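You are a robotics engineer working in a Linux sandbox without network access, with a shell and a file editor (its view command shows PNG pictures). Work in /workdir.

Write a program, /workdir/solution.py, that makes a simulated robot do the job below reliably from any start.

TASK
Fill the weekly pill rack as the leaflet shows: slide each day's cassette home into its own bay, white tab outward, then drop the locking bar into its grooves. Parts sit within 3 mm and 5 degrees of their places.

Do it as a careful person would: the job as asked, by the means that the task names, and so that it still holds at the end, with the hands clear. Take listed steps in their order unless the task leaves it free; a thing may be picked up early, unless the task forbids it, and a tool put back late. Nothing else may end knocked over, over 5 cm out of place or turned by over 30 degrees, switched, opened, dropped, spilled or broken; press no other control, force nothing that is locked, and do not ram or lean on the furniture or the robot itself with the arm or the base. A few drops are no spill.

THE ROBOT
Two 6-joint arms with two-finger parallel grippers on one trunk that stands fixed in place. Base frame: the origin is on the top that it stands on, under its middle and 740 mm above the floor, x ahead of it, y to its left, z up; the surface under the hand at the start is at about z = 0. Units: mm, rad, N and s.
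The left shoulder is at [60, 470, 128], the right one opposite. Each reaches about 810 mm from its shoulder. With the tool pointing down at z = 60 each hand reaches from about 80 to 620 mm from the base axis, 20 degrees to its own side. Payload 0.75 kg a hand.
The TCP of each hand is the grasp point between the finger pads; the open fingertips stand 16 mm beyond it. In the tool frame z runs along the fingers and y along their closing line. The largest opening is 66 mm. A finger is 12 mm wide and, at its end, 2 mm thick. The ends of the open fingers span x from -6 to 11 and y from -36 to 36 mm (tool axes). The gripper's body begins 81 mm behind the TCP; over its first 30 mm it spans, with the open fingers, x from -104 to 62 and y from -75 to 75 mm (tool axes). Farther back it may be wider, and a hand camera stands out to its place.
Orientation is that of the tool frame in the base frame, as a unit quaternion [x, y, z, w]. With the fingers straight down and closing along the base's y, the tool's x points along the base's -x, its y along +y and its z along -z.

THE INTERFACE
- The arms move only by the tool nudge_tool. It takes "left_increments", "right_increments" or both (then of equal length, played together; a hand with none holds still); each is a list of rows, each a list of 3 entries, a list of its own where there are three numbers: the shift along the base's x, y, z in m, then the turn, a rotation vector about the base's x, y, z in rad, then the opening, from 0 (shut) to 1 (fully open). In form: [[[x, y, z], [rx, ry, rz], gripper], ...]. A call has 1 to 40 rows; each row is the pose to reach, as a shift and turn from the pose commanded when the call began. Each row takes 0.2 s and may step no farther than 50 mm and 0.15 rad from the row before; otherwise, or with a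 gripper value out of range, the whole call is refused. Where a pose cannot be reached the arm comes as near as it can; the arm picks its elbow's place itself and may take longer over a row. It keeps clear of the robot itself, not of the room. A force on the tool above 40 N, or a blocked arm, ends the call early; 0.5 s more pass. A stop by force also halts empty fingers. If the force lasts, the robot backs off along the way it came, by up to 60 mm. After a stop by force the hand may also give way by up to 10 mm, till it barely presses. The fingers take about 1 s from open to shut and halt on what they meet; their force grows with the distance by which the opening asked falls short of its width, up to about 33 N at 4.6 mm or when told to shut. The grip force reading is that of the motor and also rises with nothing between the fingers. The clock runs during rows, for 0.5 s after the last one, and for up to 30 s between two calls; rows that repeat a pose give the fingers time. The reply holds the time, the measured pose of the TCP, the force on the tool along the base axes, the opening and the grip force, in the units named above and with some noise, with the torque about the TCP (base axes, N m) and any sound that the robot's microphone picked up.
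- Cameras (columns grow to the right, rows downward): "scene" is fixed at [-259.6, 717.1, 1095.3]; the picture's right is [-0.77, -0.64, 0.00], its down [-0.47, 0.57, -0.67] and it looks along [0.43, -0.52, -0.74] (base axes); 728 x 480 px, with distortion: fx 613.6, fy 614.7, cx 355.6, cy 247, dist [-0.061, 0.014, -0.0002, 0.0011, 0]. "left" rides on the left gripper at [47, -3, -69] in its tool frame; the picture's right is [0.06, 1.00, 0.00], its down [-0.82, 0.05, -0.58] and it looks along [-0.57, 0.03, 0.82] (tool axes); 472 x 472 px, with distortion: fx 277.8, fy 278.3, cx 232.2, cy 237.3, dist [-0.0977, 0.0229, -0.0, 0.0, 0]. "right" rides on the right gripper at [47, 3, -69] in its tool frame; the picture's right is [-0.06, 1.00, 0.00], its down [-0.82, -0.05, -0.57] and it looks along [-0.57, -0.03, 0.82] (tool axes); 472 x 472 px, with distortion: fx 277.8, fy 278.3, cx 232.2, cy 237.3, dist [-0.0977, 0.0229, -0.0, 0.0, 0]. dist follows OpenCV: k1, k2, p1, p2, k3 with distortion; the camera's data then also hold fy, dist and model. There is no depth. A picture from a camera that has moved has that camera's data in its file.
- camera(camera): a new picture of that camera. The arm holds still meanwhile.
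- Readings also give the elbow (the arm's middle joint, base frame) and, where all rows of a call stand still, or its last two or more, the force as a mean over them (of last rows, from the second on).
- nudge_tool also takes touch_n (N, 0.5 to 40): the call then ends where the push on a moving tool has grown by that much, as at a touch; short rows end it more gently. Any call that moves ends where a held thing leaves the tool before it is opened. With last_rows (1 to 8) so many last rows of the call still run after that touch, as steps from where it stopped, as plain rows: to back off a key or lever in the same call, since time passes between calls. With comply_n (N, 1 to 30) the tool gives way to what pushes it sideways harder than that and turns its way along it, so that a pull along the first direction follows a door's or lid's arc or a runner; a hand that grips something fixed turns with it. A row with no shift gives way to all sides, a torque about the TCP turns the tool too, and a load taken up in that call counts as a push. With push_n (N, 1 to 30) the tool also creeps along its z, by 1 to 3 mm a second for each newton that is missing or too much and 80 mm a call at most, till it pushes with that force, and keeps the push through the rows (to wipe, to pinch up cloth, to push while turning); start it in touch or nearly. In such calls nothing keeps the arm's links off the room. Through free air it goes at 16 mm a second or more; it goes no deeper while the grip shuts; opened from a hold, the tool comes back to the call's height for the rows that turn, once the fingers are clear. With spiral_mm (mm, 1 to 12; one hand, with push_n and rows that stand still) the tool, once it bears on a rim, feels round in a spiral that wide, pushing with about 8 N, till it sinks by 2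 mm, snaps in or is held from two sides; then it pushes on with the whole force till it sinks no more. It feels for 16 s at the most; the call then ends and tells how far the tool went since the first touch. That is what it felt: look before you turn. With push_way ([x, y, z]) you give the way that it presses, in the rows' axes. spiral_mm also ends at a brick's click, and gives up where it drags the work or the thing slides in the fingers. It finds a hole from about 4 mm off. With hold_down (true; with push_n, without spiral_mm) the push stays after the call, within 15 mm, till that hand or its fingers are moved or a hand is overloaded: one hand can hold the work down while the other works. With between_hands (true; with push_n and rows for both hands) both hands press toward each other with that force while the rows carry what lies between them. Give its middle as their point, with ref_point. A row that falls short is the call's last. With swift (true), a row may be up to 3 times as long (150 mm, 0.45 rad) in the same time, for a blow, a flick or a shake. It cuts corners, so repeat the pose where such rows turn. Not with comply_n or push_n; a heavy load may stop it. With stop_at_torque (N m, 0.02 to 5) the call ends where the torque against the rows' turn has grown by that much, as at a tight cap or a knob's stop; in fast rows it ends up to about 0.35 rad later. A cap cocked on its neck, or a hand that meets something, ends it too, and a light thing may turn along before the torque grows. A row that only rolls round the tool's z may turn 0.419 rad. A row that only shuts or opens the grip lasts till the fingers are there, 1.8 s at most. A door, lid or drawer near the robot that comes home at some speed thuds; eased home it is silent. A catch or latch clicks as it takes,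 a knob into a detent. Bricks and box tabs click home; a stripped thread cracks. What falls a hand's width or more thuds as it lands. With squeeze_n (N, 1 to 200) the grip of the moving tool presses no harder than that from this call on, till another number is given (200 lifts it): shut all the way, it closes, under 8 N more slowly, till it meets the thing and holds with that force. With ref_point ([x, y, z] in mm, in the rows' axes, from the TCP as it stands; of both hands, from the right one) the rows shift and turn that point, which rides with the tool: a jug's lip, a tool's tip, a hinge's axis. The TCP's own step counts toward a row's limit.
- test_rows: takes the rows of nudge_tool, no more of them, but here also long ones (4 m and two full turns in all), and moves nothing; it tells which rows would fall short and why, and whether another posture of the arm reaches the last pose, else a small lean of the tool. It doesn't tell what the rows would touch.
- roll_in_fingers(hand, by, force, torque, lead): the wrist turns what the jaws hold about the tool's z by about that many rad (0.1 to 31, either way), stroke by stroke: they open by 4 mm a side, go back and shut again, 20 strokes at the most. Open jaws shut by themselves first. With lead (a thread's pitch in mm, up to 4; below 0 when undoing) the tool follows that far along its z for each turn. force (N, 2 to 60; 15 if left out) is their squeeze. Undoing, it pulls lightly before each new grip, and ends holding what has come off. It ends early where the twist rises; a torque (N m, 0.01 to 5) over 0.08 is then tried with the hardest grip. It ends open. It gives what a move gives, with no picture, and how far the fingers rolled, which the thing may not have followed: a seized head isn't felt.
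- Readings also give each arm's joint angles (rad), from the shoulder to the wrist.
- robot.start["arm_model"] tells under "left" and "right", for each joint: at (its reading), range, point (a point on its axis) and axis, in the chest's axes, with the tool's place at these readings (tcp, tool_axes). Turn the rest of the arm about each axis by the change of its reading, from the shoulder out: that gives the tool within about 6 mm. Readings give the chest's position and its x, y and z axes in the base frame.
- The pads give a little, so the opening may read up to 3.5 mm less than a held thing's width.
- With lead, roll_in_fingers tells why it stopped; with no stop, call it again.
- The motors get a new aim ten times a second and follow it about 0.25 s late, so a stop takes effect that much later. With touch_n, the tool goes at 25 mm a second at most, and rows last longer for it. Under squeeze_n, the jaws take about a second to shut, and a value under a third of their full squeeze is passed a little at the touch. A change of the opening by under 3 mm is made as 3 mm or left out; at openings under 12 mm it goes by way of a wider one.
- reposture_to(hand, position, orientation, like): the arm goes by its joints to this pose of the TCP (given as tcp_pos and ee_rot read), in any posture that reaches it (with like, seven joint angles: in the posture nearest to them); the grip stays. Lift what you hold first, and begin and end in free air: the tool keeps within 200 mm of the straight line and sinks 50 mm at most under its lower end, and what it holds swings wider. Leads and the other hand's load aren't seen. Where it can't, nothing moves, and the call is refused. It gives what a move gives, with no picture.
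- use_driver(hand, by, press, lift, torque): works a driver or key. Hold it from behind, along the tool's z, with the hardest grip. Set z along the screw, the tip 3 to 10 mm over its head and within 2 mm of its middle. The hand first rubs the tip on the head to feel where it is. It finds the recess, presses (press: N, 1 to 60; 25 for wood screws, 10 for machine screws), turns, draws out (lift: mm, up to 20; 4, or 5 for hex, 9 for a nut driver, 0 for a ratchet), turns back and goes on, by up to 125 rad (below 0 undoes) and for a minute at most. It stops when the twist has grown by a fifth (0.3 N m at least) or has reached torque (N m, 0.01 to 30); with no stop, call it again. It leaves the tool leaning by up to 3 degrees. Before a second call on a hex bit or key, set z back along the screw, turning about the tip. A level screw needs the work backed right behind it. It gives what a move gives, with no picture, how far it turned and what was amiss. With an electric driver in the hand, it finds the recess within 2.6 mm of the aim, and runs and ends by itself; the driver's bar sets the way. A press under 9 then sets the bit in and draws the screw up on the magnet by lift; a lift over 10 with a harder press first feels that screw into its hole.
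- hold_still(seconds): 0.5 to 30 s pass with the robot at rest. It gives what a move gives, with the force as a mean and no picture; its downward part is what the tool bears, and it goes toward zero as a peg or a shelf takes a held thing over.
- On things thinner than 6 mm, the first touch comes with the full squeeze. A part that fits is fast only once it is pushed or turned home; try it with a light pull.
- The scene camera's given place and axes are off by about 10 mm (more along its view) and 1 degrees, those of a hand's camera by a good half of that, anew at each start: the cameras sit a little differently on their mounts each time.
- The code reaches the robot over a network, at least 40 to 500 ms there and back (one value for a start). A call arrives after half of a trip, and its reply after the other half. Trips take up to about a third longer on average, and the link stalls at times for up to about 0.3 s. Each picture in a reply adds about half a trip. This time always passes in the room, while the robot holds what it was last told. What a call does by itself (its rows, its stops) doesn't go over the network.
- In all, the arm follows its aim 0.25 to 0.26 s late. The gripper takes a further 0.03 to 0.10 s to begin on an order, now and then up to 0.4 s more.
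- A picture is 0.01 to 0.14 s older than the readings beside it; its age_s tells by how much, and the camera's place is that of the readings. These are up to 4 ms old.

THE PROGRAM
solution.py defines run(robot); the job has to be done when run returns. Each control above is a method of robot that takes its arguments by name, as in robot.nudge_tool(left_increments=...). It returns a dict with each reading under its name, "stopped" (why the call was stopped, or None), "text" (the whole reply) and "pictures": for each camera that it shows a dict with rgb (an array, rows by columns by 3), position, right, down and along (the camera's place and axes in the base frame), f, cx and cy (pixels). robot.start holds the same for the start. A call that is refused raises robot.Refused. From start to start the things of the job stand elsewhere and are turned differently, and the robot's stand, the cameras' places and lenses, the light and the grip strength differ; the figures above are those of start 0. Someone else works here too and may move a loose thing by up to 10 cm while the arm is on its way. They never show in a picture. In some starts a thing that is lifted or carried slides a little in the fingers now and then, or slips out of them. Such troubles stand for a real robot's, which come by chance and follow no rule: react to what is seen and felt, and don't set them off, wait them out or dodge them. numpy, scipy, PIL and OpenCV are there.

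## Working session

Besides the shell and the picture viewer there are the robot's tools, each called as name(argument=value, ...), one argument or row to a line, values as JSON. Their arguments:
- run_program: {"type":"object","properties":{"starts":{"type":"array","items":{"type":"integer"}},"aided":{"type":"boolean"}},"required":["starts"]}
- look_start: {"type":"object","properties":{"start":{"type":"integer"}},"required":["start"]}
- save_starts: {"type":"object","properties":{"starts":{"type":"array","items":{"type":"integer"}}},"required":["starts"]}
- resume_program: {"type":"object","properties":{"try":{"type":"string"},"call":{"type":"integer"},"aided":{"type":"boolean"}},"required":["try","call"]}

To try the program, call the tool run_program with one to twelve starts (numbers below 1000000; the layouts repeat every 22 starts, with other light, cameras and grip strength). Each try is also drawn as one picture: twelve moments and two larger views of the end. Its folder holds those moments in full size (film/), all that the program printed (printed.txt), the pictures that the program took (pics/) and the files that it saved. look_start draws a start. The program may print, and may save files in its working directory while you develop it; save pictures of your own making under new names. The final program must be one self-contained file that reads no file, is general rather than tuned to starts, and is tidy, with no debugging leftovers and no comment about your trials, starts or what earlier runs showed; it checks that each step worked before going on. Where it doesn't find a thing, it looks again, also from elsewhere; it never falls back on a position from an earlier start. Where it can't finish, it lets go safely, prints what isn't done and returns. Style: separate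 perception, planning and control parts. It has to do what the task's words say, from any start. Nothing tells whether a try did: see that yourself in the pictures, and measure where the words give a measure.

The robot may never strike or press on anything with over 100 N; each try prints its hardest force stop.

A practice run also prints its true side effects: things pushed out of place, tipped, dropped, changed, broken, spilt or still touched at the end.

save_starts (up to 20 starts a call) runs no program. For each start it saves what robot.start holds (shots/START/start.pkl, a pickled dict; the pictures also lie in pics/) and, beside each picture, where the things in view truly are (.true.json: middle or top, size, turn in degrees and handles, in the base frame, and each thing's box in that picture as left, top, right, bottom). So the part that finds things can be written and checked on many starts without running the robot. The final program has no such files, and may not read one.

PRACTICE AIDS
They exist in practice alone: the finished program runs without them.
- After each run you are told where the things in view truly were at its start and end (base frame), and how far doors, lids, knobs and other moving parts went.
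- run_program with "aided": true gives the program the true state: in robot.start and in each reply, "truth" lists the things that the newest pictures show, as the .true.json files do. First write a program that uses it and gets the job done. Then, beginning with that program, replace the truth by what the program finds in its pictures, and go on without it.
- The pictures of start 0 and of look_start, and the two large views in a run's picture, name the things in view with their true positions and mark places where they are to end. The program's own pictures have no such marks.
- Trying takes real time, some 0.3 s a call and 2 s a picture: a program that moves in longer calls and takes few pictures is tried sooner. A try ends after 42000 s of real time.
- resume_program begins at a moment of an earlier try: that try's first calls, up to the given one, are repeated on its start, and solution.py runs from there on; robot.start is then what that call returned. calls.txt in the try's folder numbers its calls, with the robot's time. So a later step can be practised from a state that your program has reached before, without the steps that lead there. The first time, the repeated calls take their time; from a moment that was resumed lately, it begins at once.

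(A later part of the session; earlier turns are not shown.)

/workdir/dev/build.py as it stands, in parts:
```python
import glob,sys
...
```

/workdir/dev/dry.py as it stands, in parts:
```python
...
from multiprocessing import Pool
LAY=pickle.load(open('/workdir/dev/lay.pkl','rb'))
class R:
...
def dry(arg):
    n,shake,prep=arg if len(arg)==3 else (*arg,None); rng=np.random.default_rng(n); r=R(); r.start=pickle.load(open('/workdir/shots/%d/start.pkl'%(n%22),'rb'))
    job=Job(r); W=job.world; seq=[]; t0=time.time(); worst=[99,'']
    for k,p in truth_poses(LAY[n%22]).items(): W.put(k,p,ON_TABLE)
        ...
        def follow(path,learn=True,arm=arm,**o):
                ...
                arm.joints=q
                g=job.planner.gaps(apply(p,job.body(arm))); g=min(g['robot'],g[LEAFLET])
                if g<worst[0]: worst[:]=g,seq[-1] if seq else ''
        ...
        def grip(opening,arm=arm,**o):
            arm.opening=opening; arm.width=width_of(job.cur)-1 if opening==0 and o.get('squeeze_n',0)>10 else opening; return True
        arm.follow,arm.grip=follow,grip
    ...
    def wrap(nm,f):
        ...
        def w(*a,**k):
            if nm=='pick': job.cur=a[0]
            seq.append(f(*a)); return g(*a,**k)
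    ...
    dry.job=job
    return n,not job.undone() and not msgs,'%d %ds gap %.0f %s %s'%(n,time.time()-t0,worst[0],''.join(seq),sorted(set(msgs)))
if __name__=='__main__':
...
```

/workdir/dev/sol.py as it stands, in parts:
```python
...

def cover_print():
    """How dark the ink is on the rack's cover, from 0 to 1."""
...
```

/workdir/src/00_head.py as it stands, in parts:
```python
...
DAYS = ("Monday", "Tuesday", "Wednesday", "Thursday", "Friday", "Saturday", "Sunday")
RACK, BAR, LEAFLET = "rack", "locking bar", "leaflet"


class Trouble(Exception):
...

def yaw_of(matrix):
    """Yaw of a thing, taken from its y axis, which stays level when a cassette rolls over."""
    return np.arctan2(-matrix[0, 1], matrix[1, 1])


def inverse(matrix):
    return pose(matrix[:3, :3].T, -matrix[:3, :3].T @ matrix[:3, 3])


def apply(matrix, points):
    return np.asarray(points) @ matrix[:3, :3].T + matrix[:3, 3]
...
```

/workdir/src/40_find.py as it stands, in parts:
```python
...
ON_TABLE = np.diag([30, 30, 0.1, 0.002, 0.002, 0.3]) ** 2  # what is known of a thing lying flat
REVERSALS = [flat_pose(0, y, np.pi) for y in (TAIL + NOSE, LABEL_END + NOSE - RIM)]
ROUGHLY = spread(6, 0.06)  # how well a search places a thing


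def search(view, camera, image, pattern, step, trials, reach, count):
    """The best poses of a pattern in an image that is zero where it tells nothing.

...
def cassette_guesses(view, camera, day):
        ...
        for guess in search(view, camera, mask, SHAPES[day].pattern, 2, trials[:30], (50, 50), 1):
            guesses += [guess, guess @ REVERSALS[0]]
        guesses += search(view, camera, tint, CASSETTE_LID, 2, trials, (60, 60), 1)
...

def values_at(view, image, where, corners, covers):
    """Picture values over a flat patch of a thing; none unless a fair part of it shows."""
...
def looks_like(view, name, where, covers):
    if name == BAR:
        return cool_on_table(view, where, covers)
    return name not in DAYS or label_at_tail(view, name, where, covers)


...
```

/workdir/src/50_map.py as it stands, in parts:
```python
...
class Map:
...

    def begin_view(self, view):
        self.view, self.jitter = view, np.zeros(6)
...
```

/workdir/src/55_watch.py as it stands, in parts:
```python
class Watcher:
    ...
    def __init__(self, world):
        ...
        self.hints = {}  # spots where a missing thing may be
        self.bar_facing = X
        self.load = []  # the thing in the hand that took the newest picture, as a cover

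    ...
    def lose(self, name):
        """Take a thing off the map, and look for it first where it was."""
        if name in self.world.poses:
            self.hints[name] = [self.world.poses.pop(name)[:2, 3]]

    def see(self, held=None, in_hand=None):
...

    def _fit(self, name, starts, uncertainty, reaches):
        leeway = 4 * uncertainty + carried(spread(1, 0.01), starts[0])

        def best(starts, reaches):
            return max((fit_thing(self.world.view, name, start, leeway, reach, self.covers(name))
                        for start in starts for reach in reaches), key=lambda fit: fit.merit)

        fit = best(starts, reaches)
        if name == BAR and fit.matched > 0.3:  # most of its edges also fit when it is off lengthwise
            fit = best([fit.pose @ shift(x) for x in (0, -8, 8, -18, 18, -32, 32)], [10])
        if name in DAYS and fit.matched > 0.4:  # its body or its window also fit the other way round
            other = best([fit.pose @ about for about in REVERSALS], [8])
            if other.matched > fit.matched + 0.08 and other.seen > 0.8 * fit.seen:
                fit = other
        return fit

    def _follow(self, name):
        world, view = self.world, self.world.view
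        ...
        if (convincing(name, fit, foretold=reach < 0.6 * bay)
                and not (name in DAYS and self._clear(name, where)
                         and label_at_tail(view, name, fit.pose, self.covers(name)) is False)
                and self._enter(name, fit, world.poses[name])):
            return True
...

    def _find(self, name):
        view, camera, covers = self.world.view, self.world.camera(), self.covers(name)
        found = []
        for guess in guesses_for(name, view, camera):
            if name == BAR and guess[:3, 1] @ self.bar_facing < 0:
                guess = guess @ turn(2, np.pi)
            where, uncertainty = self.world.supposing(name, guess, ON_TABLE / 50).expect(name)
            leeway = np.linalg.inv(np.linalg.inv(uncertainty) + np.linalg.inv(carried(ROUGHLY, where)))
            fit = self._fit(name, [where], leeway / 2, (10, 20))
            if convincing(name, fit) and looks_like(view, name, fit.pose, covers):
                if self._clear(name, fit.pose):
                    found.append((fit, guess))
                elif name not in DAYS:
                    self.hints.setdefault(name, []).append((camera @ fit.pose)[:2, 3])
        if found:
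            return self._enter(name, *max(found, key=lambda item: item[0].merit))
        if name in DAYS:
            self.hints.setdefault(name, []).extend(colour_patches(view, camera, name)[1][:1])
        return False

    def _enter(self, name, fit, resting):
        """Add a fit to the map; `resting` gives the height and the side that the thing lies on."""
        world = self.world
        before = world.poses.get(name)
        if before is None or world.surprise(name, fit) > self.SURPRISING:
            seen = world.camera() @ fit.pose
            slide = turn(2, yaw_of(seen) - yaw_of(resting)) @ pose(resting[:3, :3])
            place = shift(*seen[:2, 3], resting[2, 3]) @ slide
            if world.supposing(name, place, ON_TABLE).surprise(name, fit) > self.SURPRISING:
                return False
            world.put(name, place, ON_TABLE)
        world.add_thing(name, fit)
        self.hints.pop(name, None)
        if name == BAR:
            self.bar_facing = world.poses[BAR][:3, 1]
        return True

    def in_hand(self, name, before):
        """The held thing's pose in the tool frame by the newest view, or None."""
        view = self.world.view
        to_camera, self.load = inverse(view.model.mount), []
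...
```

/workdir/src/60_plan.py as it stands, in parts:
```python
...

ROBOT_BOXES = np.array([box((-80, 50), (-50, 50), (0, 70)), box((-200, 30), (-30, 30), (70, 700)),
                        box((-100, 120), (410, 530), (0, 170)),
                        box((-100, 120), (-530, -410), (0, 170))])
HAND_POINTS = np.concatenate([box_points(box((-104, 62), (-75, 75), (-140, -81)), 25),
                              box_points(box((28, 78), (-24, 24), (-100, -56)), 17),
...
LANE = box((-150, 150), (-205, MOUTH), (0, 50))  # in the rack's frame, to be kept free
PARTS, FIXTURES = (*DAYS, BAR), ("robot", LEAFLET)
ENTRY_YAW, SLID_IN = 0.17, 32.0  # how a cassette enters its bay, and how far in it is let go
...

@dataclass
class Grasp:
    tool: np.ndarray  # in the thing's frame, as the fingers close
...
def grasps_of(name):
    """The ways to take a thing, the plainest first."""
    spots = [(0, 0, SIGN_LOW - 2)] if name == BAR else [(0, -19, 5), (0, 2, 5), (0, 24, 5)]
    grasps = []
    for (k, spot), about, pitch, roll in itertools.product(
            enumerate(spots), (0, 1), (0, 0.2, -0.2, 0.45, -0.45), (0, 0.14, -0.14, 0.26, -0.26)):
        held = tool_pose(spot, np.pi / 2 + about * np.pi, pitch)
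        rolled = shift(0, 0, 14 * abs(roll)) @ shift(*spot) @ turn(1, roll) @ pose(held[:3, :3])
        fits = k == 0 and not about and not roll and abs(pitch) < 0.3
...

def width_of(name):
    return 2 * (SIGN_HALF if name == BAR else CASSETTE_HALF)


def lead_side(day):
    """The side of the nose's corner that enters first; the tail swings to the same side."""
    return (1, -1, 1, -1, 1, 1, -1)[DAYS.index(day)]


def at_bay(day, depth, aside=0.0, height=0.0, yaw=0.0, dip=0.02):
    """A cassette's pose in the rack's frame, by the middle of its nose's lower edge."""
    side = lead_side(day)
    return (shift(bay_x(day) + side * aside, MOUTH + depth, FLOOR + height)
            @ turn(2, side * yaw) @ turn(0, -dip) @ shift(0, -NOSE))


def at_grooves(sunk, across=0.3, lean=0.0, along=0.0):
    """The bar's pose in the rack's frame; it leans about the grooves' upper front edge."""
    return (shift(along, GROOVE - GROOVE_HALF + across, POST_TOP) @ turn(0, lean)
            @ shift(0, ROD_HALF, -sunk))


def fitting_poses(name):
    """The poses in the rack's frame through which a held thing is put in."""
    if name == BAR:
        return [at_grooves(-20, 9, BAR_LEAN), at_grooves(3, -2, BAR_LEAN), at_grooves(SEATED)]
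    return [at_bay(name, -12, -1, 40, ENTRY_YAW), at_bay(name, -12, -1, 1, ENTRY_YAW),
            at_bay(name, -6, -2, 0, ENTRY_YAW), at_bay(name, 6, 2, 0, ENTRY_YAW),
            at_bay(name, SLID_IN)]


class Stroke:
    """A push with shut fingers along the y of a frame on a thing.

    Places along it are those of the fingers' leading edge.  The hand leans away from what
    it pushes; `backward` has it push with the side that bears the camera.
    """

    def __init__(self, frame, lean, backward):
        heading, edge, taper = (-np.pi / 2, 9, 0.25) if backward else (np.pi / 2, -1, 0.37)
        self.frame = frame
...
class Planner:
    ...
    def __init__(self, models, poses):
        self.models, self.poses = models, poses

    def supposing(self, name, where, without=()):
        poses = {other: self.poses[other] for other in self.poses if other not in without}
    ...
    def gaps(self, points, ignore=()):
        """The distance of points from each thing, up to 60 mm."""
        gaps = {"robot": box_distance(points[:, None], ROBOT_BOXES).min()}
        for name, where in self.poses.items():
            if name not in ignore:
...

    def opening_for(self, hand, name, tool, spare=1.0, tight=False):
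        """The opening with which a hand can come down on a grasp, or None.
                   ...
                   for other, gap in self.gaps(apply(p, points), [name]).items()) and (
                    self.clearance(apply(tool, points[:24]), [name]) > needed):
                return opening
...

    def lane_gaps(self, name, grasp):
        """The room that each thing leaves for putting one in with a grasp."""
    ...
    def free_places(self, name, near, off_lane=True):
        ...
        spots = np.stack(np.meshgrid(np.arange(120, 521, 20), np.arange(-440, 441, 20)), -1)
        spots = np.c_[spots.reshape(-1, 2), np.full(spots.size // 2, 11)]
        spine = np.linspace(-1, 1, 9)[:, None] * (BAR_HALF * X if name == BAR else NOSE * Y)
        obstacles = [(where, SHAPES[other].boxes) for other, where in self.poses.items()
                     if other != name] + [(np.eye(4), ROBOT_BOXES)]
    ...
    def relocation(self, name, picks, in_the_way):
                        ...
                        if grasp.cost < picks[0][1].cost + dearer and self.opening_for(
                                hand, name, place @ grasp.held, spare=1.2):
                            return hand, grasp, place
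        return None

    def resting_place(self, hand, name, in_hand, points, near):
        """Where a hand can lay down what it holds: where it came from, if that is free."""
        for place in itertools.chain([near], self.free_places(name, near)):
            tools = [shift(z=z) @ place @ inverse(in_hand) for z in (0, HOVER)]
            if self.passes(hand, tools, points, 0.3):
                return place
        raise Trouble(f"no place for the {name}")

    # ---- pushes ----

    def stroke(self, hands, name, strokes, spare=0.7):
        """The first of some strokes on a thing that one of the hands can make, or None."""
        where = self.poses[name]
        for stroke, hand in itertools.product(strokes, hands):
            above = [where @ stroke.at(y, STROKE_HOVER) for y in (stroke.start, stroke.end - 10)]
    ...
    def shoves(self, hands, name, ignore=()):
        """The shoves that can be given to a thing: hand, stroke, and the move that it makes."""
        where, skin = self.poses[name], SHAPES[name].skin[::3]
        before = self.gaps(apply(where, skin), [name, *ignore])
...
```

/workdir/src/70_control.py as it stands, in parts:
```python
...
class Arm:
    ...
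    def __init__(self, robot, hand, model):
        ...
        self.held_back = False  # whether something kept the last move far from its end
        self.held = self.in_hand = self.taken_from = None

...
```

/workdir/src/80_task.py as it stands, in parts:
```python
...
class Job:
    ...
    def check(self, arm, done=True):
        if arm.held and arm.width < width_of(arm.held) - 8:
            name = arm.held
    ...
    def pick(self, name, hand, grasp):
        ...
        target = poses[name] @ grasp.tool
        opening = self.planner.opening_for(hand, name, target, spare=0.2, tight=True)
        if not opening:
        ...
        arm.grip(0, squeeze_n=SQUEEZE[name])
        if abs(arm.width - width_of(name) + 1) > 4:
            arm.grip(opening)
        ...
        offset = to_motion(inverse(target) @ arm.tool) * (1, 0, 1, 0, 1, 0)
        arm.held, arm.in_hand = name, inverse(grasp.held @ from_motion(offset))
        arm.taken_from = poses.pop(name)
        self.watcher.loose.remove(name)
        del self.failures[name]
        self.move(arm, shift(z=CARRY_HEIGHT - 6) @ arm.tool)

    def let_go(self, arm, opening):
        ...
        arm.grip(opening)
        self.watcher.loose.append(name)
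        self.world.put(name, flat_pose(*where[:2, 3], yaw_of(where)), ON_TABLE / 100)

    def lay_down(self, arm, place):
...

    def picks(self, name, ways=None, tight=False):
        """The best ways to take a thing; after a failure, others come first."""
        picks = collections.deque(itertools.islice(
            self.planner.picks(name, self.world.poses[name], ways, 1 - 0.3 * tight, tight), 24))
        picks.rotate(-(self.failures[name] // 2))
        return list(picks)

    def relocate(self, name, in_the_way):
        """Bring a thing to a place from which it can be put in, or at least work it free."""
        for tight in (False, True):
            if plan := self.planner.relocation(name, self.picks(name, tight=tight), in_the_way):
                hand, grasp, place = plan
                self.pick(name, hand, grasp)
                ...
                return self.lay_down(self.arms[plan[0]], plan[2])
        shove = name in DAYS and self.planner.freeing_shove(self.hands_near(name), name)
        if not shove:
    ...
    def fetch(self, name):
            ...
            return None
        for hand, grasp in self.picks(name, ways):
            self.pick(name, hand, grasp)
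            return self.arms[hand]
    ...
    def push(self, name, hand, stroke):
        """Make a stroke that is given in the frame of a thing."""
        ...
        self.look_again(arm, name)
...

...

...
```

```bash
cd /workdir && cat > /tmp/e.py <<'E'
import sys; sys.path.insert(0,'/workdir/dev')
from ed import *
between('src/60_plan.py','ROBOT_BOXES =','HAND_POINTS =','''ROBOT_BOXES = np.array([box((-80, 50), (-50, 50), (0, 70)), box((-200, 30), (-30, 30), (70, 700))])
ARM_FOOT = (70, 82, 170, 200), (126, 52, 52, 0)  # heights and radii that the robot keeps a hand out of
''')
sub('src/60_plan.py',
('("robot", LEAFLET)','("robot", "arm foot", LEAFLET)\nLEEWAYS = (0, 3, 5.5, 8)  # by how much a tight grasp may cut into the room that is asked for'),
('[(0, -19, 5), (0, 2, 5), (0, 24, 5)]','[(0, y, 5) for y in (-19, 2, 24, 40, -34)]'),
('''            enumerate(spots), (0, 1), (0, 0.2, -0.2, 0.45, -0.45), (0, 0.14, -0.14, 0.26, -0.26)):
''','''            enumerate(spots), (0, 1), (0, 0.2, -0.2, 0.45, -0.45),
            (0, 0.14, -0.14, 0.26, -0.26, 0.38, -0.38)):
'''),
('''        gaps = {"robot": box_distance(points[:, None], ROBOT_BOXES).min()}
''','''        radii = np.linalg.norm(points[:, :2] - self.feet[:, None], axis=2)
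        gaps = {"robot": box_distance(points[:, None], ROBOT_BOXES).min(),
                "arm foot": (radii - np.interp(points[:, 2], *ARM_FOOT)).min()}
'''),
('''        self.models, self.poses = models, poses
''','''        self.models, self.poses = models, poses
        self.feet = np.array([model.built.shoulder[:2] for model in models.values()])
'''),
('''        spots = np.c_[spots.reshape(-1, 2), np.full(spots.size // 2, 11)]
''','''        spots = np.c_[spots.reshape(-1, 2), np.full(spots.size // 2, 11)]
        spots = spots[np.linalg.norm(spots[:, :2] - self.feet[:, None], axis=2).min(0) > 200]
'''))
between('src/60_plan.py','    def opening_for(','    def lane_gaps','''    def opening_for(self, hand, name, tool, spare=1.0, leeway=0):
        """The opening with which a hand can come down on a grasp, or None.

        With leeway, the fingers' sloping backs may ease loose neighbours aside, and it is
        left to the robot to say how near to an arm's foot it will go.
        """
        above, needed = shift(z=HOVER) @ tool, 2 + 2 * spare
        if not (self.reaches(hand, tool, spare) and self.reaches(hand, above, 0.7 * spare)):
            return None
        gives = {"robot": 0, LEAFLET: 0, "arm foot": 3}
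        for cut, extra in [(0, 20), (0, 14), (0, 9)] + [(leeway, 9)] * bool(leeway):
            opening = min(width_of(name) + extra, FULL_OPENING)
            points = hand_points(opening)
            if all(gap > needed - cut * gives.get(other, 1) for p in (tool, above)
                   for other, gap in self.gaps(apply(p, points), [name]).items()) and (
                    self.clearance(apply(tool, points[:24]), [name]) > needed - 0.1 * cut):
                return opening
        return None

    def picks(self, name, where, ways=None, spare=1.0, leeway=0):
        """The hands and grasps that can take a thing at a pose."""
        for hand, grasp in ways or ((h, g) for g in grasps_of(name) for h in HANDS):
            if self.opening_for(hand, name, where @ grasp.tool, spare, leeway):
                yield hand, grasp

''')
sub('src/60_plan.py',(" > needed - 0.1 * cut):"," > needed):"))
sub('src/80_task.py',("spare=0.2, tight=True)","spare=0.2, leeway=LEEWAYS[-1])"),
('''    def picks(self, name, ways=None, tight=False):
        """The best ways to take a thing; after a failure, others come first."""
        picks = collections.deque(itertools.islice(
            self.planner.picks(name, self.world.poses[name], ways, 1 - 0.3 * tight, tight), 24))
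        picks.rotate(-(self.failures[name] // 2))
''','''    def picks(self, name, ways=None, leeway=0):
        """The best ways to take a thing; after failures, others come first."""
        picks = collections.deque(itertools.islice(self.planner.picks(
            name, self.world.poses[name], ways, 0.7 if leeway else 1, leeway), 24))
        picks.rotate(-(self.failures[name] ** 2 // 3))
'''),
('''        for tight in (False, True):
            if plan := self.planner.relocation(name, self.picks(name, tight=tight), in_the_way):
''','''        for leeway in LEEWAYS if self.failures[name] < 7 else ():
            if plan := self.planner.relocation(name, self.picks(name, None, leeway), in_the_way):
'''),
('''        shove = name in DAYS and self''','''        del self.failures[name]
        shove = name in DAYS and self'''),
("        for hand, grasp in self.picks(name, ways):\n","        for hand, grasp in self.picks(name, ways) if self.failures[name] < 4 else ():\n"))
sub('dev/dry.py',("g=min(g['robot'],g[LEAFLET])","g=min(g['robot'],g[LEAFLET]); foot[0]=min(foot[0],job.planner.gaps(apply(p,hand_points(arm.width)))['arm foot'])"),("worst=[99,'']","worst=[99,'']; foot=[99]"),("'%d %ds gap %.0f %s %s'%(n,time.time()-t0,worst[0],","'%d %ds gap %.0f %.0f %s %s'%(n,time.time()-t0,worst[0],foot[0],"))
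E
python /tmp/e.py;  python dev/build.py 99 dev/rec.py dev/hook.py && cd dev && python dry.py 0 0 22
```

```text
0 5s gap 8 72  MolSP TulSP WerSP ThlSP FrrL FrrSP SarSP SurSP lolB []
1 8s gap 6 13  MorL MorSPP TulSPP WerSPP ThrSPP FrrSP SalL SarSP SurSP lolL lorB []
2 6s gap 15 32  MorSP TulSP WerSP ThrSP FrrSP SalL SarSP SurSP lolL lorB []
3 7s gap 5 51  MorSPP TulSPP WerSPP ThrSP FrrSP SalL SarSP SurSP lolL lorB []
4 8s gap 11 8  SalL MorL MorSP TulSP WerSP ThlSP FrrSP SalSP SurL SulSP lolB []
5 10s gap 20 14  lolL MorSP TulSP ThlL WerSP ThlSP FrrSP SalSP SurL SulSP lolB []
6 5s gap 26 14  MorSP TurSP WerSP ThrSP FrrSP SarSP SurSP lolL lorB []
7 6s gap 10 21  SarL MorSP TulSP WerSP ThrSP FrrSP SarSP SurSP lolL lorB []
8 7s gap 16 71  MorSP TulL TurSP WerSP ThlL ThrSP FrrSP SarSP SurSP lolL lorB []
9 9s gap 4 4  MorSP TulL TurSP WerSP ThlSP FrrL FrrSP SalSP SurSP lolL lorB []
10 9s gap 11 12  >ra(30,14) >ra(7,24) MorSP TulSP lolL WerSP ThlSP FrrSP SalSP SurL SulSP lolB >ra(25,10) []
11 9s gap 16 3  SalL MorL MorSP TulL TurSP WerSP ThrSP FrrSP SalSP SurSP lolB []
12 6s gap 13 3  ThrL MorSP TurSP WerSP ThrSP FrrSP SalL SarSP SurSP lolL lorB []
13 10s gap 4 78  >ra(37,16) MorSPP TulL TurSPP WerSPP ThlSP FrrSP SalSP SurSP lolB >ra(4,5) []
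14 8s gap 10 47  ThrL MorSP TurSP WerSP ThrSP FrrSP SalL SarSP SurL SurSP lolL lorB []
15 10s gap 12 4  >ra(29,0) MorSPP TulL TurSPP WerSPP ThrSPP FrrSPP SalL SarSPP SurSPPP lolL lorB []
16 8s gap 10 99  MorSP TulSP ThrL WerSP ThrSP FrrL FrrSP SarSP SurSP lolL lorB []
17 9s gap 13 17  TurL MorSP TurSP WerL WerSP ThlL ThrSP FrrL FrrSP SalL SarSP SurSP lolL lorB []
18 6s gap 15 37  TurL MolSP TurSP WerSP ThlSP FrrSP SalL SarSP SurSP lolB []
19 6s gap 33 14  MorSP TulSP WerSP ThrSP FrrL FrrSP SarSP SurSP lolL lorB []
20 6s gap 7 39  TurL MorL MorSP TurSP WerSP ThrSP FrrSP SarSP SurSP lolL lorB []
21 7s gap 4 61  WerL MorSP TulSP WerSP ThlL ThrSP FrrSP SalL SarSP SurSP lolB []
22 of 22
```

```bash
cd /workdir && cat > /tmp/e.py <<'E'
import sys; sys.path.insert(0,'/workdir/dev')
from ed import *
between('src/00_head.py','def yaw_of(','def inverse','''def yaw_of(matrix):
    """Yaw of a thing, also of one that lies on its side."""
    return np.arctan2(matrix[1, 0] - matrix[0, 1], matrix[0, 0] + matrix[1, 1])


def footprint(matrix):
    return flat_pose(*matrix[:2, 3], yaw_of(matrix))


''')
sub('src/00_head.py',('"leaflet"\n','"leaflet"\nPARTS = (*DAYS, BAR)\n'))
sub('src/60_plan.py',('PARTS, FIXTURES = (*DAYS, BAR), (','FIXTURES = ('))
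sub('src/20_models.in',('''def cover_print():''','''def rolled(name, roll, tilt=0.0):
    """A part rolled about its length and tilted, both about the middle of its body."""
    length, across, middle = (0, 1, Z * ROD_TOP / 2) if name == BAR else (
        1, 0, (Y * (TAIL + NOSE) + Z * CASSETTE_TOP) / 2)
    return shift(*middle) @ turn(across, tilt) @ turn(length, roll) @ shift(*-middle)


def cover_print():'''))
sub('src/40_find.py',('REVERSALS = ','ASKEW = spread(10, 0.15)  # and of one that has fallen on something\nREVERSALS = '),
('def values_at(','''def fallen_guesses(name, guess, camera):
    """Poses of a part that has fallen anyhow which look much like a guess on the table."""
    sight = camera[:3, 3] - guess[:3, 3]
    steep = 0.07 if name == BAR else 0.22
    rests = ((0, 0), (0, 30), (steep, 11), (-steep, 11), (2 * steep, 22), (-2 * steep, 22))
    rolls = (0, 0.5, -0.5, 1.57, -1.57) + (np.pi,) * (name != BAR)
    return [shift(*raised * sight / sight[2]) @ guess @ rolled(name, roll, tilt)
            for roll in rolls for tilt, raised in (rests[:2] if roll > 2 else rests)]


def values_at('''),
('''    if name == BAR:
        return cool_on_table(view, where, covers)
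    return name not in DAYS or label_at_tail(view, name, where, covers)
''','''    if name == BAR:
        return any(cool_on_table(view, where @ rolled(BAR, roll), covers) for roll in (0, 1.57, -1.57))
    return name not in DAYS or label_at_tail(view, name, where, covers)
'''))
between('src/55_watch.py','    def _fit(self','    def _follow(self','''    def _fit(self, name, starts, uncertainty, reaches):
        leeway = 4 * uncertainty + carried(spread(1, 0.01), starts[0])

        def best(starts, reaches):
            return max((fit_thing(self.world.view, name, start, leeway, reach, self.covers(name))
                        for start in starts for reach in reaches), key=lambda fit: fit.merit)

        fit = best(starts, reaches)
        if name == BAR and fit.matched > 0.3:  # most of its edges also fit when it is off lengthwise
            fit = best([fit.pose @ shift(x) for x in (0, -8, 8, -18, 18, -32, 32)], [10])
        if name in PARTS and fit.matched > 0.4:
            other = best([fit.pose @ change for change in LOOKALIKES[name]], [8])
            if other.matched > fit.matched + 0.08 and other.seen > 0.8 * fit.seen:
                fit = other
        return fit

''')
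sub('src/40_find.py',("REVERSALS = [flat_pose(0, y, np.pi) for y in (TAIL + NOSE, LABEL_END + NOSE - RIM)]\n",""),
("guess @ REVERSALS[0]]","guess @ LOOKALIKES[day][0]]"),
("a search places a thing\n","""a search places a thing
# A cassette's body or its window also fit the other way round, the bar's rod also when it lies.
LOOKALIKES = {BAR: [rolled(BAR, roll) for roll in (1.57, -1.57)], **dict.fromkeys(
    DAYS, [flat_pose(0, y, np.pi) for y in (TAIL + NOSE, LABEL_END + NOSE - RIM)])}
"""))
sub('src/55_watch.py',("self._enter(name, fit, world.poses[name])","self._enter(name, fit)"),
("        self.bar_facing = X\n","        self.lost = set()  # parts that may have fallen\n        self.bar_facing = X\n"),
('''        if name in self.world.poses:
            self.hints[name] = [self.world.poses.pop(name)[:2, 3]]
''','''        self.lost |= {name} & set(PARTS)
        if name in self.world.poses:
            self.hints[name] = [self.world.poses.pop(name)[:2, 3]]
'''))
between('src/55_watch.py','    def _find(self','    def in_hand','''    def _find(self, name):
        view, camera, covers = self.world.view, self.world.camera(), self.covers(name)
        guesses, found = guesses_for(name, view, camera), []
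        if name == BAR:
            guesses = [guess @ turn(2, np.pi * (guess[:3, 1] @ self.bar_facing < 0))
                       for guess in guesses]
        for guess in guesses:
            where, uncertainty = self.world.supposing(name, guess, ON_TABLE / 50).expect(name)
            leeway = np.linalg.inv(np.linalg.inv(uncertainty) + np.linalg.inv(carried(ROUGHLY, where)))
            fit = self._fit(name, [where], leeway / 2, (10, 20))
            if convincing(name, fit) and looks_like(view, name, fit.pose, covers):
                if self._clear(name, fit.pose):
                    found.append(fit)
                elif name not in DAYS:
                    self.hints.setdefault(name, []).append((camera @ fit.pose)[:2, 3])
        if name in self.lost and not any(fit.matched > 0.8 for fit in found):
            found += self._fallen(name, guesses)
        if found and self._enter(name, max(found, key=lambda fit: fit.merit)):
            return True
        if name in DAYS:
            self.hints.setdefault(name, []).extend(colour_patches(view, camera, name)[1][:1])
        return False

    def _fallen(self, name, guesses):
        """Fits of a part that need not lie flat or upright."""
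        camera, found = self.world.camera(), []
        for guess in guesses:
            starts = [inverse(camera) @ where for where in fallen_guesses(name, guess, camera)]
            if np.linalg.norm(starts[0][:3, 3]) < 400:
                uncertainty = carried(ASKEW / 4, starts[0])
                fit = self._fit(name, starts, uncertainty, [14])
                fit = self._fit(name, [fit.pose], uncertainty, [8])
                if self._may_be_askew(name, fit) and (
                        name != BAR or looks_like(self.world.view, name, fit.pose, self.covers(name))):
                    found.append(fit)
        return found

    def _may_be_askew(self, name, fit):
        lowest = apply(self.world.camera() @ fit.pose, SHAPES[name].skin)[:, 2].min()
        return (name in PARTS and fit.matched > 0.65 and fit.seen > 0.5 and -8 < lowest < 42
                and np.linalg.norm(fit.pose[:3, 3]) < 400)

    def _enter(self, name, fit):
        """Add a fit to the map: of the thing where it was, else flat on the table, else askew."""
        world = self.world
        if name not in world.poses or world.surprise(name, fit) > self.SURPRISING:
            seen = world.camera() @ fit.pose
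            if world.supposing(name, footprint(seen), ON_TABLE).surprise(name, fit) < self.SURPRISING:
                world.put(name, footprint(seen), ON_TABLE)
            elif self._may_be_askew(name, fit):
                world.put(name, seen, ASKEW)
            else:
                return False
        world.add_thing(name, fit)
        self.hints.pop(name, None)
        self.lost.discard(name)
        if name == BAR:
            self.bar_facing = footprint(world.poses[BAR])[:3, 1]
        return True

''')
sub('src/55_watch.py',("                and not (name in DAYS and self._clear(name, where)\n","                and not (name in DAYS and self._clear(name, where) and world.poses[name][2, 2] > 0.8\n"))
sub('src/50_map.py',('''    def begin_view(''','''    def distrust(self):
        """Keep all estimates, but take them as no better than first guesses."""
        for hand in HANDS:
            self._reset(hand, np.diag(np.r_[ArmModel.ERROR_SIZES[:12] ** 2,
                                            self.covariance.diagonal()[self.slots[hand]][12:]]))
        for name, where in self.poses.items():
            self.put(name, where, ON_TABLE / 4)

    def begin_view('''))
# planning
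between('src/60_plan.py','@dataclass\nclass Grasp','def lead_side','''def width_of(name):
    return 2 * (SIGN_HALF if name == BAR else CASSETTE_HALF)


@dataclass
class Grasp:
    tool: np.ndarray  # in the thing's frame, as the fingers close
    held: np.ndarray  # the same once the pads have squared the thing up
    laid: np.ndarray  # the thing's pose over its place as it is let go
    width: float
    fits: bool  # whether the thing can be put into the rack with it
    cost: float


def upright_grasps(name):
    spots = [(0, 0, SIGN_LOW - 2)] if name == BAR else [
        (0, -19, 5), (0, 2, 5), (0, 24, 5), (0, 40, 5), (0, -34, 11)]
    for (k, spot), about, pitch, roll in itertools.product(
            enumerate(spots), (0, 1), (0, 0.2, -0.2, 0.45, -0.45),
            (0, 0.14, -0.14, 0.26, -0.26, 0.38, -0.38)):
        held = tool_pose(spot, np.pi / 2 + about * np.pi, pitch)
        leaning = shift(0, 0, 14 * abs(roll)) @ shift(*spot) @ turn(1, roll) @ pose(held[:3, :3])
        yield Grasp(leaning @ shift(*-FINGERTIP), held @ shift(*-FINGERTIP), np.eye(4), width_of(name),
                    k == 0 and not about and not roll and abs(pitch) < 0.3,
                    2 * abs(pitch) + 8 * abs(roll) + 0.1 * about + 0.05 * k**3)


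def righting_grasps(name):
    """Grasps of a part that has fallen over; it is let go past the point where it tips back."""
    if name == BAR:
        ways = [(turn(0, side * tilt) @ pose(), (0, 0, SIGN_LOW + 4), np.eye(4), -side * (tilt - 0.8),
                 width_of(BAR)) for side in (-1, 1) for tilt in (0.95, 1.05)]
    else:
        ways = [(np.eye(4), (0, y, 11), rolled(name, -roll), roll - np.sign(roll) * 0.85, width)
                for roll, width in ((1.57, CASSETTE_TOP), (-1.57, CASSETTE_TOP), (np.pi, width_of(name)))
                for y in (2, -19, 24)]
    for (tilt, spot, frame, roll, width), about in itertools.product(ways, (0, 1)):
        tool = (frame @ shift(*spot) @ tilt @ tool_pose((0, 0, 0), np.pi / 2 + about * np.pi)
                @ shift(*-FINGERTIP))
        laid = rolled(name, roll)
        laid = shift(z=-apply(laid, SHAPES[name].skin)[:, 2].min()) @ laid
        yield Grasp(tool, tool, laid, width, False, 2.0)


@functools.cache
def grasps_of(name):
    """The ways to take a thing, the plainest first."""
    return sorted([*upright_grasps(name), *righting_grasps(name)], key=lambda grasp: grasp.cost)


''')
sub('src/60_plan.py',("turn(0, side * tilt) @ pose(),","turn(0, side * tilt),"),
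('''        if not (self.reaches(hand, tool, spare) and self.reaches(hand, above, 0.7 * spare)):
''','''        if not (tool[2, 2] < -0.6 and apply(tool, hand_points(width_of(name) + 9))[:, 2].min() > -1
                and self.reaches(hand, tool, spare) and self.reaches(hand, above, 0.7 * spare)):
'''),
('''                                hand, name, place @ grasp.held, spare=1.2):
                            return hand, grasp, place
''','''                                hand, name, place @ grasp.laid @ grasp.held, spare=1.2):
                            return hand, grasp, place @ grasp.laid
'''),
('''    def resting_place(self, hand, name, in_hand, points, near):
        """Where a hand can lay down what it holds: where it came from, if that is free."""
        for place in itertools.chain([near], self.free_places(name, near)):
            tools = [shift(z=z) @ place @ inverse(in_hand) for z in (0, HOVER)]
            if self.passes(hand, tools, points, 0.3):
                return place
''','''    def resting_place(self, hand, name, grasp, in_hand, points, near):
        """Where a hand can lay down what it holds: where it came from, if that is free."""
        for place in itertools.chain([footprint(near)], self.free_places(name, near)):
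            tools = [shift(z=z) @ place @ grasp.laid @ inverse(in_hand) for z in (0, HOVER)]
            if self.passes(hand, tools, points, 0.3):
                return place @ grasp.laid
'''),
('''    # ---- pushes ----
''','''    def way_out(self, points):
        """The shift that draws points out from under the rack's cover; none if they aren't there."""
        rack = self.poses[RACK]
        inside = apply(inverse(rack), points)
        under = box_distance(inside, box((-COVER_HALF, COVER_HALF), (MOUTH, RACK_BACK), (0, CEILING - 4)))
        return shift(*rack[:3, 1] * np.min(MOUTH - 5 - inside[under < 0, 1], initial=0))

    # ---- pushes ----
'''),
('''        where = self.poses[name]
        for stroke, hand''','''        where = footprint(self.poses[name])
        for stroke, hand'''),
("where, skin = self.poses[name], SHAPES[name].skin[::3]","where, skin = footprint(self.poses[name]), SHAPES[name].skin[::3]"))
sub('src/70_control.py',("self.held = self.in_hand = self.taken_from = None","self.held = self.grasp = self.in_hand = self.taken_from = None"))
sub('src/80_task.py',("arm.width < width_of(arm.held) - 8","arm.width < arm.grasp.width - 8"),
("abs(arm.width - width_of(name) + 1) > 4","abs(arm.width - grasp.width + 1) > 4"),
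("        arm.held, arm.in_hand = name, inverse(grasp.held @ from_motion(offset))\n","        arm.held, arm.grasp, arm.in_hand = name, grasp, inverse(grasp.held @ from_motion(offset))\n"),
("        self.move(arm, shift(z=CARRY_HEIGHT - 6) @ arm.tool)\n","""        free = self.planner.way_out(apply(arm.tool, self.load(arm))) @ arm.tool
        self.move(arm, *[free] * bool(remoteness(free, arm.tool) > 1), shift(z=CARRY_HEIGHT - 6) @ free)
"""),
("flat_pose(*where[:2, 3], yaw_of(where)), ON_TABLE / 100)","footprint(where), ON_TABLE / 100)"),
("arm, expected = self.arms[hand], self.world.poses[name]","arm, expected = self.arms[hand], footprint(self.world.poses[name])"),
("        where = self.world.poses[name]\n        arm.grip(0, squeeze_n=8)","        where = footprint(self.world.poses[name])\n        arm.grip(0, squeeze_n=8)"),
("arm.hand, arm.held, arm.in_hand, self.body(arm)","arm.hand, arm.held, arm.grasp, arm.in_hand, self.body(arm)"),
("            self.watcher.loose.append(name)\n            self.watcher.hints[name] =","            self.watcher.loose.append(name)\n            self.watcher.lose(name)\n            self.watcher.hints[name] ="))
between('src/80_task.py','    def work(self','    def withdraw','''    def restore_rack(self):
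        self.unchecked.add(BAR)
        self.move_rack(self.world.poses[RACK] @ inverse(self.rack_moved), self.rack_is_back)

    def work(self):
        self.calibrate_cameras()
        troubles = collections.Counter()  # by the number of parts that were in the rack
        for _ in range(MOST_STEPS):
            if troubles.total() > MOST_TROUBLES or not self.undone() and self.rack_is_back():
                break
            try:
                self.recover()
                if self.undone():
                    self.step()
                else:
                    self.restore_rack()
            except (Trouble, self.robot.Refused) as trouble:
                print(f"Trying again: {trouble}.")
                troubles[len(self.depths)] += 1
                if troubles[len(self.depths)] % 5 == 0:  # the map itself may be wrong
                    self.world.distrust()
                    self.doubted |= set(self.watcher.loose) - {LEAFLET}

''')
E
python /tmp/e.py;  python dev/build.py 99 dev/rec.py dev/hook.py && python --version && cd dev && cat > t25.py <<'E'
from dry import *
def lay(name,roll,tilt=0,z=0):
    def prep(job):
        W=job.world; p=W.poses[name]@rolled(name,roll,tilt); W.poses[name]=shift(z=z-apply(p,SHAPES[name].skin)[:,2].min())@p
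    return prep
def one(a):
    n,name,roll=a; r=dry((n,0,lay(name,roll))); return r[1],'%s %.1f %s'%(name[:3],roll,r[2])
with Pool(2) as p:
    for ok,s in p.imap(one,[(n,name,r) for n in (0,2,5,8,12,19) for name,r in ((BAR,1.57),(BAR,-1.57),('Tuesday',1.57),('Friday',-1.57))]):
        print(ok,s[:22],[w for w in s[22:].split() if w[:2] in (s[:2],)],s[s.index('['):][:90])
E
python t25.py
```

```text
Python 3.13.15
True loc 1.6 0 6s gap 8 53  ['lolL', 'lolB'] []
True loc -1.6 0 5s gap 8 72 ['lolL', 'lolB'] []
False Tue 1.6 0 2s gap 20 99 ['Tul', 'Tul', 'Tul', 'Tul', "Tuesday.']"] ['the fingers did not close on the Tuesday.']
False Fri -1.6 0 3s gap 17 7 ['Frr', 'Frr', 'Frr', 'Frr', "Friday.']"] ['the fingers did not close on the Friday.']
True loc 1.6 2 6s gap 15 32 ['lolL', 'lorB'] []
False loc -1.6 2 5s gap 15 3 ['locking'] ['no way to move the locking bar.']
False Tue 1.6 2 2s gap 24 32 ['Tul', 'Tul', 'Tul', 'Tul', "Tuesday.']"] ['the fingers did not close on the Tuesday.']
False Fri -1.6 2 4s gap 15 3 ['Frr', 'Frr', 'Frr', 'Frr', "Friday.']"] ['the fingers did not close on the Friday.']
True loc 1.6 5 8s gap 20 14 ['lolL', 'lolB'] []
True loc -1.6 5 9s gap 12 1 ['lolL', 'lolB'] []
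False Tue 1.6 5 4s gap 25 14 ['Tul', 'Tul', 'Tul', 'Tul', "Tuesday.']"] ['the fingers did not close on the Tuesday.']
False Fri -1.6 5 6s gap 25 1 ['Frr', 'Frr', 'Frr', 'Frr', "Friday.']"] ['the fingers did not close on the Friday.']
True loc 1.6 8 6s gap 16 71 ['lolL', 'lorB'] []
True loc -1.6 8 6s gap 7 71 ['lolL', 'lorB'] []
False Tue 1.6 8 3s gap 49 99 ['Tul', 'Tul', 'Tul', 'Tul', "Tuesday.']"] ['the fingers did not close on the Tuesday.']
False Fri -1.6 8 5s gap 26 7 ['Frr', 'Frr', 'Frr', 'Frr', "Friday.']"] ['the fingers did not close on the Friday.']
True loc 1.6 12 6s gap 13 3 ['lolL', 'lorB'] []
True loc -1.6 12 6s gap 13  ['lolL', 'lorB'] []
False Tue 1.6 12 3s gap 13 3 ['Tul', 'Tul', 'Tul', 'Tul', "Tuesday.']"] ['the fingers did not close on the Tuesday.']
False Fri -1.6 12 4s gap 13  ['Frr', 'Frr', 'Frr', 'Frr', "Friday.']"] ['the fingers did not close on the Friday.']
True loc 1.6 19 6s gap 33 1 ['lolL', 'lorB'] []
True loc -1.6 19 6s gap 5 1 ['lolL', 'lorB'] []
False Tue 1.6 19 2s gap 40 9 ['Tul', 'Tul', 'Tul', 'Tul', "Tuesday.']"] ['the fingers did not close on the Tuesday.']
False Fri -1.6 19 4s gap 40  ['Frr', 'Frr', 'Frr', 'Frr', "Friday.']"] ['the fingers did not close on the Friday.']
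```

```bash
cd /workdir && python - <<'E'
import sys; sys.path.insert(0,'/workdir/dev')
from ed import *
sub('dev/dry.py',("width_of(job.cur)-1","job.cur.width-1"),("job.cur=a[0]","job.cur=a[2]"))
E
cat > dev/mischief.py <<'E'
MOST_TROUBLES=12
def _truth(job,name):
    for _,_,o in job.robot.log[::-1]:
        for t in o.get('truth',[]):
            if tname(t['name'])==name: return t['centre'],t.get('size'),t['yaw']
def _drop(job,arm,kind,rng):
    name=arm.held; P=job.world.poses; dbg('MISCHIEF',name,kind,len(job.robot.log)); job.robot.tag='drop'
    here=arm.tool@arm.in_hand
    if kind=='cover': w=P[RACK]@(at_bay(name,rng.uniform(15,75),-1,40,rng.uniform(-.5,.5)) if name in DAYS else at_grooves(-20,rng.uniform(20,40),.1))
    if kind=='door': w=P[RACK]@fitting_poses(name)[0]
    if kind=='side': w=shift(z=12)@here@rolled(name,rng.choice([-1,1])*(.85 if name in DAYS else .5))
    if kind=='other':
        o=min((k for k in P if k in PARTS),key=lambda k:np.linalg.norm((P[k]-here)[:2,3])); w=pose(here[:3,:3],P[o][:3,3]+(rng.uniform(-15,15),rng.uniform(-15,15),45))
    if kind=='plain': w=here
    t=w@inverse(arm.in_hand)
    if job.planner.reaches(arm.hand,t,.2) and job.planner.clearance(apply(t,job.body(arm)))>1: job.travel(arm,t)
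    else: dbg('  (not reachable)')
    arm.grip(width_of(name)+14); arm.grip(0); job.check(arm)
_work=Job.work; _si=Job.slide_in
def _w(self):
    seed=int(self.robot.start['right_tcp_pos'][0]*10); self.rng=rng=np.random.default_rng(seed); self.todo={d:[k] for d,k in zip(DAYS,rng.permutation(['cover','side','other','door']))}
    self.calibrate_cameras(); self.calibrate_cameras=lambda:None; self.find_everything()
    for kind in rng.permutation(['side','door','cover','other','plain'])[:2]:
        try:
            for _ in range(3):
                if arm:=self.fetch(BAR): _drop(self,arm,kind,rng)
        except Trouble as e: dbg('PRINT Trying',e)
        for _ in range(4):
            try:
                self.recover(); p=self.world.poses[BAR]; dbg('FOUND bar',to_motion(inverse(footprint(p))@p),_truth(self,BAR))
                if p[2,2]>.998 and p[2,3]<2: break
                self.relocate(BAR,True)
            except Trouble as e: dbg('!! Trouble',e)
        else: _pr('bar not recovered'); return
    self.undone=lambda u=self.undone:[n for n in u() if n in DAYS[:4]]; self.rack_is_back=lambda:True
    _work(self)
def _s2(self,arm,day):
    if self.todo.get(day): _drop(self,arm,self.todo[day].pop(),self.rng)
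    return _si(self,arm,day)
_fe=Job.fetch
def _f2(self,name):
    p=self.world.poses[name]
    if name in DAYS and not self.todo.get(name,1): dbg('FOUND',name,to_motion(inverse(footprint(p))@p),_truth(self,name))
    return _fe(self,name)
Job.work=_w; Job.slide_in=_s2; Job.fetch=_f2
E
python dev/build.py 99 dev/rec.py dev/hook.py dev/mischief.py; cd dev; python t25.py | grep -c True
```

```text
23
```

run_program(
  starts=[2,8,12,19],
  aided=true,
)

```text
start 2: the program ran to its end; ended at 189 s after 68 calls; force stops 0; side effects: none; picture: runs/019_start2/film.png
truly, at the start (base frame, mm): weekly pill rack middle [405.0, -122.0, 16.0], turned -98.0 degrees; monday pill cassette middle [161.0, -181.0, 11.0], turned -56.0 degrees; tuesday pill cassette middle [452.0, 117.0, 11.0], turned 5.0 degrees; wednesday pill cassette middle [249.0, -94.0, 11.0], turned 86.0 degrees; thursday pill cassette middle [184.0, -2.0, 11.0], turned 65.0 degrees; friday pill cassette middle [310.0, -474.0, 11.0], turned 9.0 degrees; saturday pill cassette middle [327.0, 206.0, 11.0], turned -176.0 degrees; sunday pill cassette middle [246.0, -343.0, 11.0], turned 21.0 degrees; locking bar middle [402.0, 183.0, 22.0], turned -92.0 degrees; leaflet middle [608.0, -41.0, 133.0], turned -90.0 degrees
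truly, at the end (base frame, mm): weekly pill rack middle [405.0, -122.0, 16.0], turned -98.0 degrees; monday pill cassette middle [161.0, -181.0, 11.0], turned -56.0 degrees; tuesday pill cassette middle [452.0, 117.0, 11.0], turned 5.0 degrees; wednesday pill cassette middle [249.0, -94.0, 11.0], turned 86.0 degrees; thursday pill cassette middle [184.0, -2.0, 11.0], turned 65.0 degrees; friday pill cassette middle [310.0, -474.0, 11.0], turned 9.0 degrees; saturday pill cassette middle [327.0, 206.0, 11.0], turned -176.0 degrees; sunday pill cassette middle [246.0, -343.0, 11.0], turned 21.0 degrees; locking bar middle [398.0, -122.0, 37.0], turned -98.0 degrees
bar not recovered
Not done: Monday, Tuesday, Wednesday, Thursday, Friday, Saturday, Sunday, locking bar.

start 8: the program ran to its end; ended at 782 s after 348 calls; force stops 0; side effects: none; picture: runs/019_start8/film.png
truly, at the start (base frame, mm): weekly pill rack middle [403.0, -122.0, 16.0], turned -90.0 degrees; monday pill cassette middle [239.0, -89.0, 11.0], turned 89.0 degrees; tuesday pill cassette middle [228.0, 257.0, 11.0], turned 42.0 degrees; wednesday pill cassette middle [243.0, -210.0, 11.0], turned -7.0 degrees; thursday pill cassette middle [532.0, 163.0, 11.0], turned 4.0 degrees; friday pill cassette middle [284.0, -361.0, 11.0], turned 32.0 degrees; saturday pill cassette middle [155.0, -6.0, 11.0], turned 67.0 degrees; sunday pill cassette middle [379.0, -378.0, 11.0], turned 14.0 degrees; locking bar middle [345.0, 202.0, 22.0], turned -67.0 degrees; leaflet middle [609.0, -178.0, 133.0], turned -89.0 degrees
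truly, at the end (base frame, mm): weekly pill rack middle [412.0, -116.0, 16.0], turned -93.0 degrees; monday pill cassette middle [424.0, -20.0, 17.0], turned -93.0 degrees; tuesday pill cassette middle [423.0, -52.0, 17.0], turned -93.0 degrees; wednesday pill cassette middle [421.0, -84.0, 17.0], turned -93.0 degrees; thursday pill cassette middle [420.0, -116.0, 17.0], turned -93.0 degrees; friday pill cassette middle [284.0, -361.0, 11.0], turned 32.0 degrees; saturday pill cassette middle [108.0, -60.0, 11.0], turned 70.0 degrees; sunday pill cassette middle [379.0, -378.0, 11.0], turned 14.0 degrees; locking bar middle [164.0, 77.0, 22.0], turned -31.0 degrees; leaflet middle [609.0, -178.0, 133.0], turned -89.0 degrees
The rack is filled and locked.

start 12: the program ran to its end; ended at 158 s after 64 calls; force stops 0; side effects: none; picture: runs/019_start12/film.png
truly, at the start (base frame, mm): weekly pill rack middle [383.0, -153.0, 16.0], turned -89.0 degrees; monday pill cassette middle [83.0, -294.0, 11.0], turned -93.0 degrees; tuesday pill cassette middle [107.0, 109.0, 11.0], turned -157.0 degrees; wednesday pill cassette middle [234.0, -152.0, 11.0], turned 69.0 degrees; thursday pill cassette middle [194.0, -33.0, 11.0], turned 28.0 degrees; friday pill cassette middle [397.0, -486.0, 11.0], turned -92.0 degrees; saturday pill cassette middle [426.0, 149.0, 11.0], turned 169.0 degrees; sunday pill cassette middle [427.0, -408.0, 11.0], turned -112.0 degrees; locking bar middle [317.0, 198.0, 22.0], turned -94.0 degrees; leaflet middle [596.0, -93.0, 133.0], turned -96.0 degrees
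truly, at the end (base frame, mm): weekly pill rack middle [383.0, -153.0, 16.0], turned -89.0 degrees; monday pill cassette middle [83.0, -294.0, 11.0], turned -93.0 degrees; tuesday pill cassette middle [107.0, 109.0, 11.0], turned -157.0 degrees; wednesday pill cassette middle [234.0, -152.0, 11.0], turned 69.0 degrees; thursday pill cassette middle [194.0, -33.0, 11.0], turned 28.0 degrees; friday pill cassette middle [397.0, -486.0, 11.0], turned -92.0 degrees; saturday pill cassette middle [426.0, 149.0, 11.0], turned 169.0 degrees; sunday pill cassette middle [427.0, -408.0, 11.0], turned -112.0 degrees; locking bar middle [382.0, -153.0, 37.0], turned -89.0 degrees
bar not recovered
Not done: Monday, Tuesday, Wednesday, Thursday, Friday, Saturday, Sunday, locking bar.

start 19: the program ran to its end; ended at 1023 s after 468 calls; force stops 0; side effects: none; picture: runs/019_start19/film.png
truly, at the start (base frame, mm): weekly pill rack middle [391.0, -87.0, 16.0], turned -93.0 degrees; monday pill cassette middle [257.0, -178.0, 11.0], turned 174.0 degrees; tuesday pill cassette middle [229.0, 217.0, 11.0], turned -120.0 degrees; wednesday pill cassette middle [279.0, -324.0, 11.0], turned 59.0 degrees; thursday pill cassette middle [135.0, -175.0, 11.0], turned -6.0 degrees; friday pill cassette middle [216.0, -476.0, 11.0], turned -121.0 degrees; saturday pill cassette middle [158.0, 69.0, 11.0], turned 129.0 degrees; sunday pill cassette middle [400.0, -336.0, 11.0], turned 132.0 degrees; locking bar middle [372.0, 220.0, 22.0], turned -71.0 degrees; leaflet middle [615.0, -98.0, 133.0], turned -91.0 degrees
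truly, at the end (base frame, mm): weekly pill rack middle [425.0, -90.0, 16.0], turned -103.0 degrees; monday pill cassette middle [454.0, 3.0, 17.0], turned -103.0 degrees; tuesday pill cassette middle [447.0, -29.0, 17.0], turned -103.0 degrees; friday pill cassette middle [216.0, -476.0, 11.0], turned -121.0 degrees; saturday pill cassette middle [131.0, 105.0, 11.0], turned 166.0 degrees; sunday pill cassette middle [400.0, -336.0, 11.0], turned 132.0 degrees; locking bar middle [259.0, -400.0, 22.0], turned 148.0 degrees
The rack is filled and locked.
```

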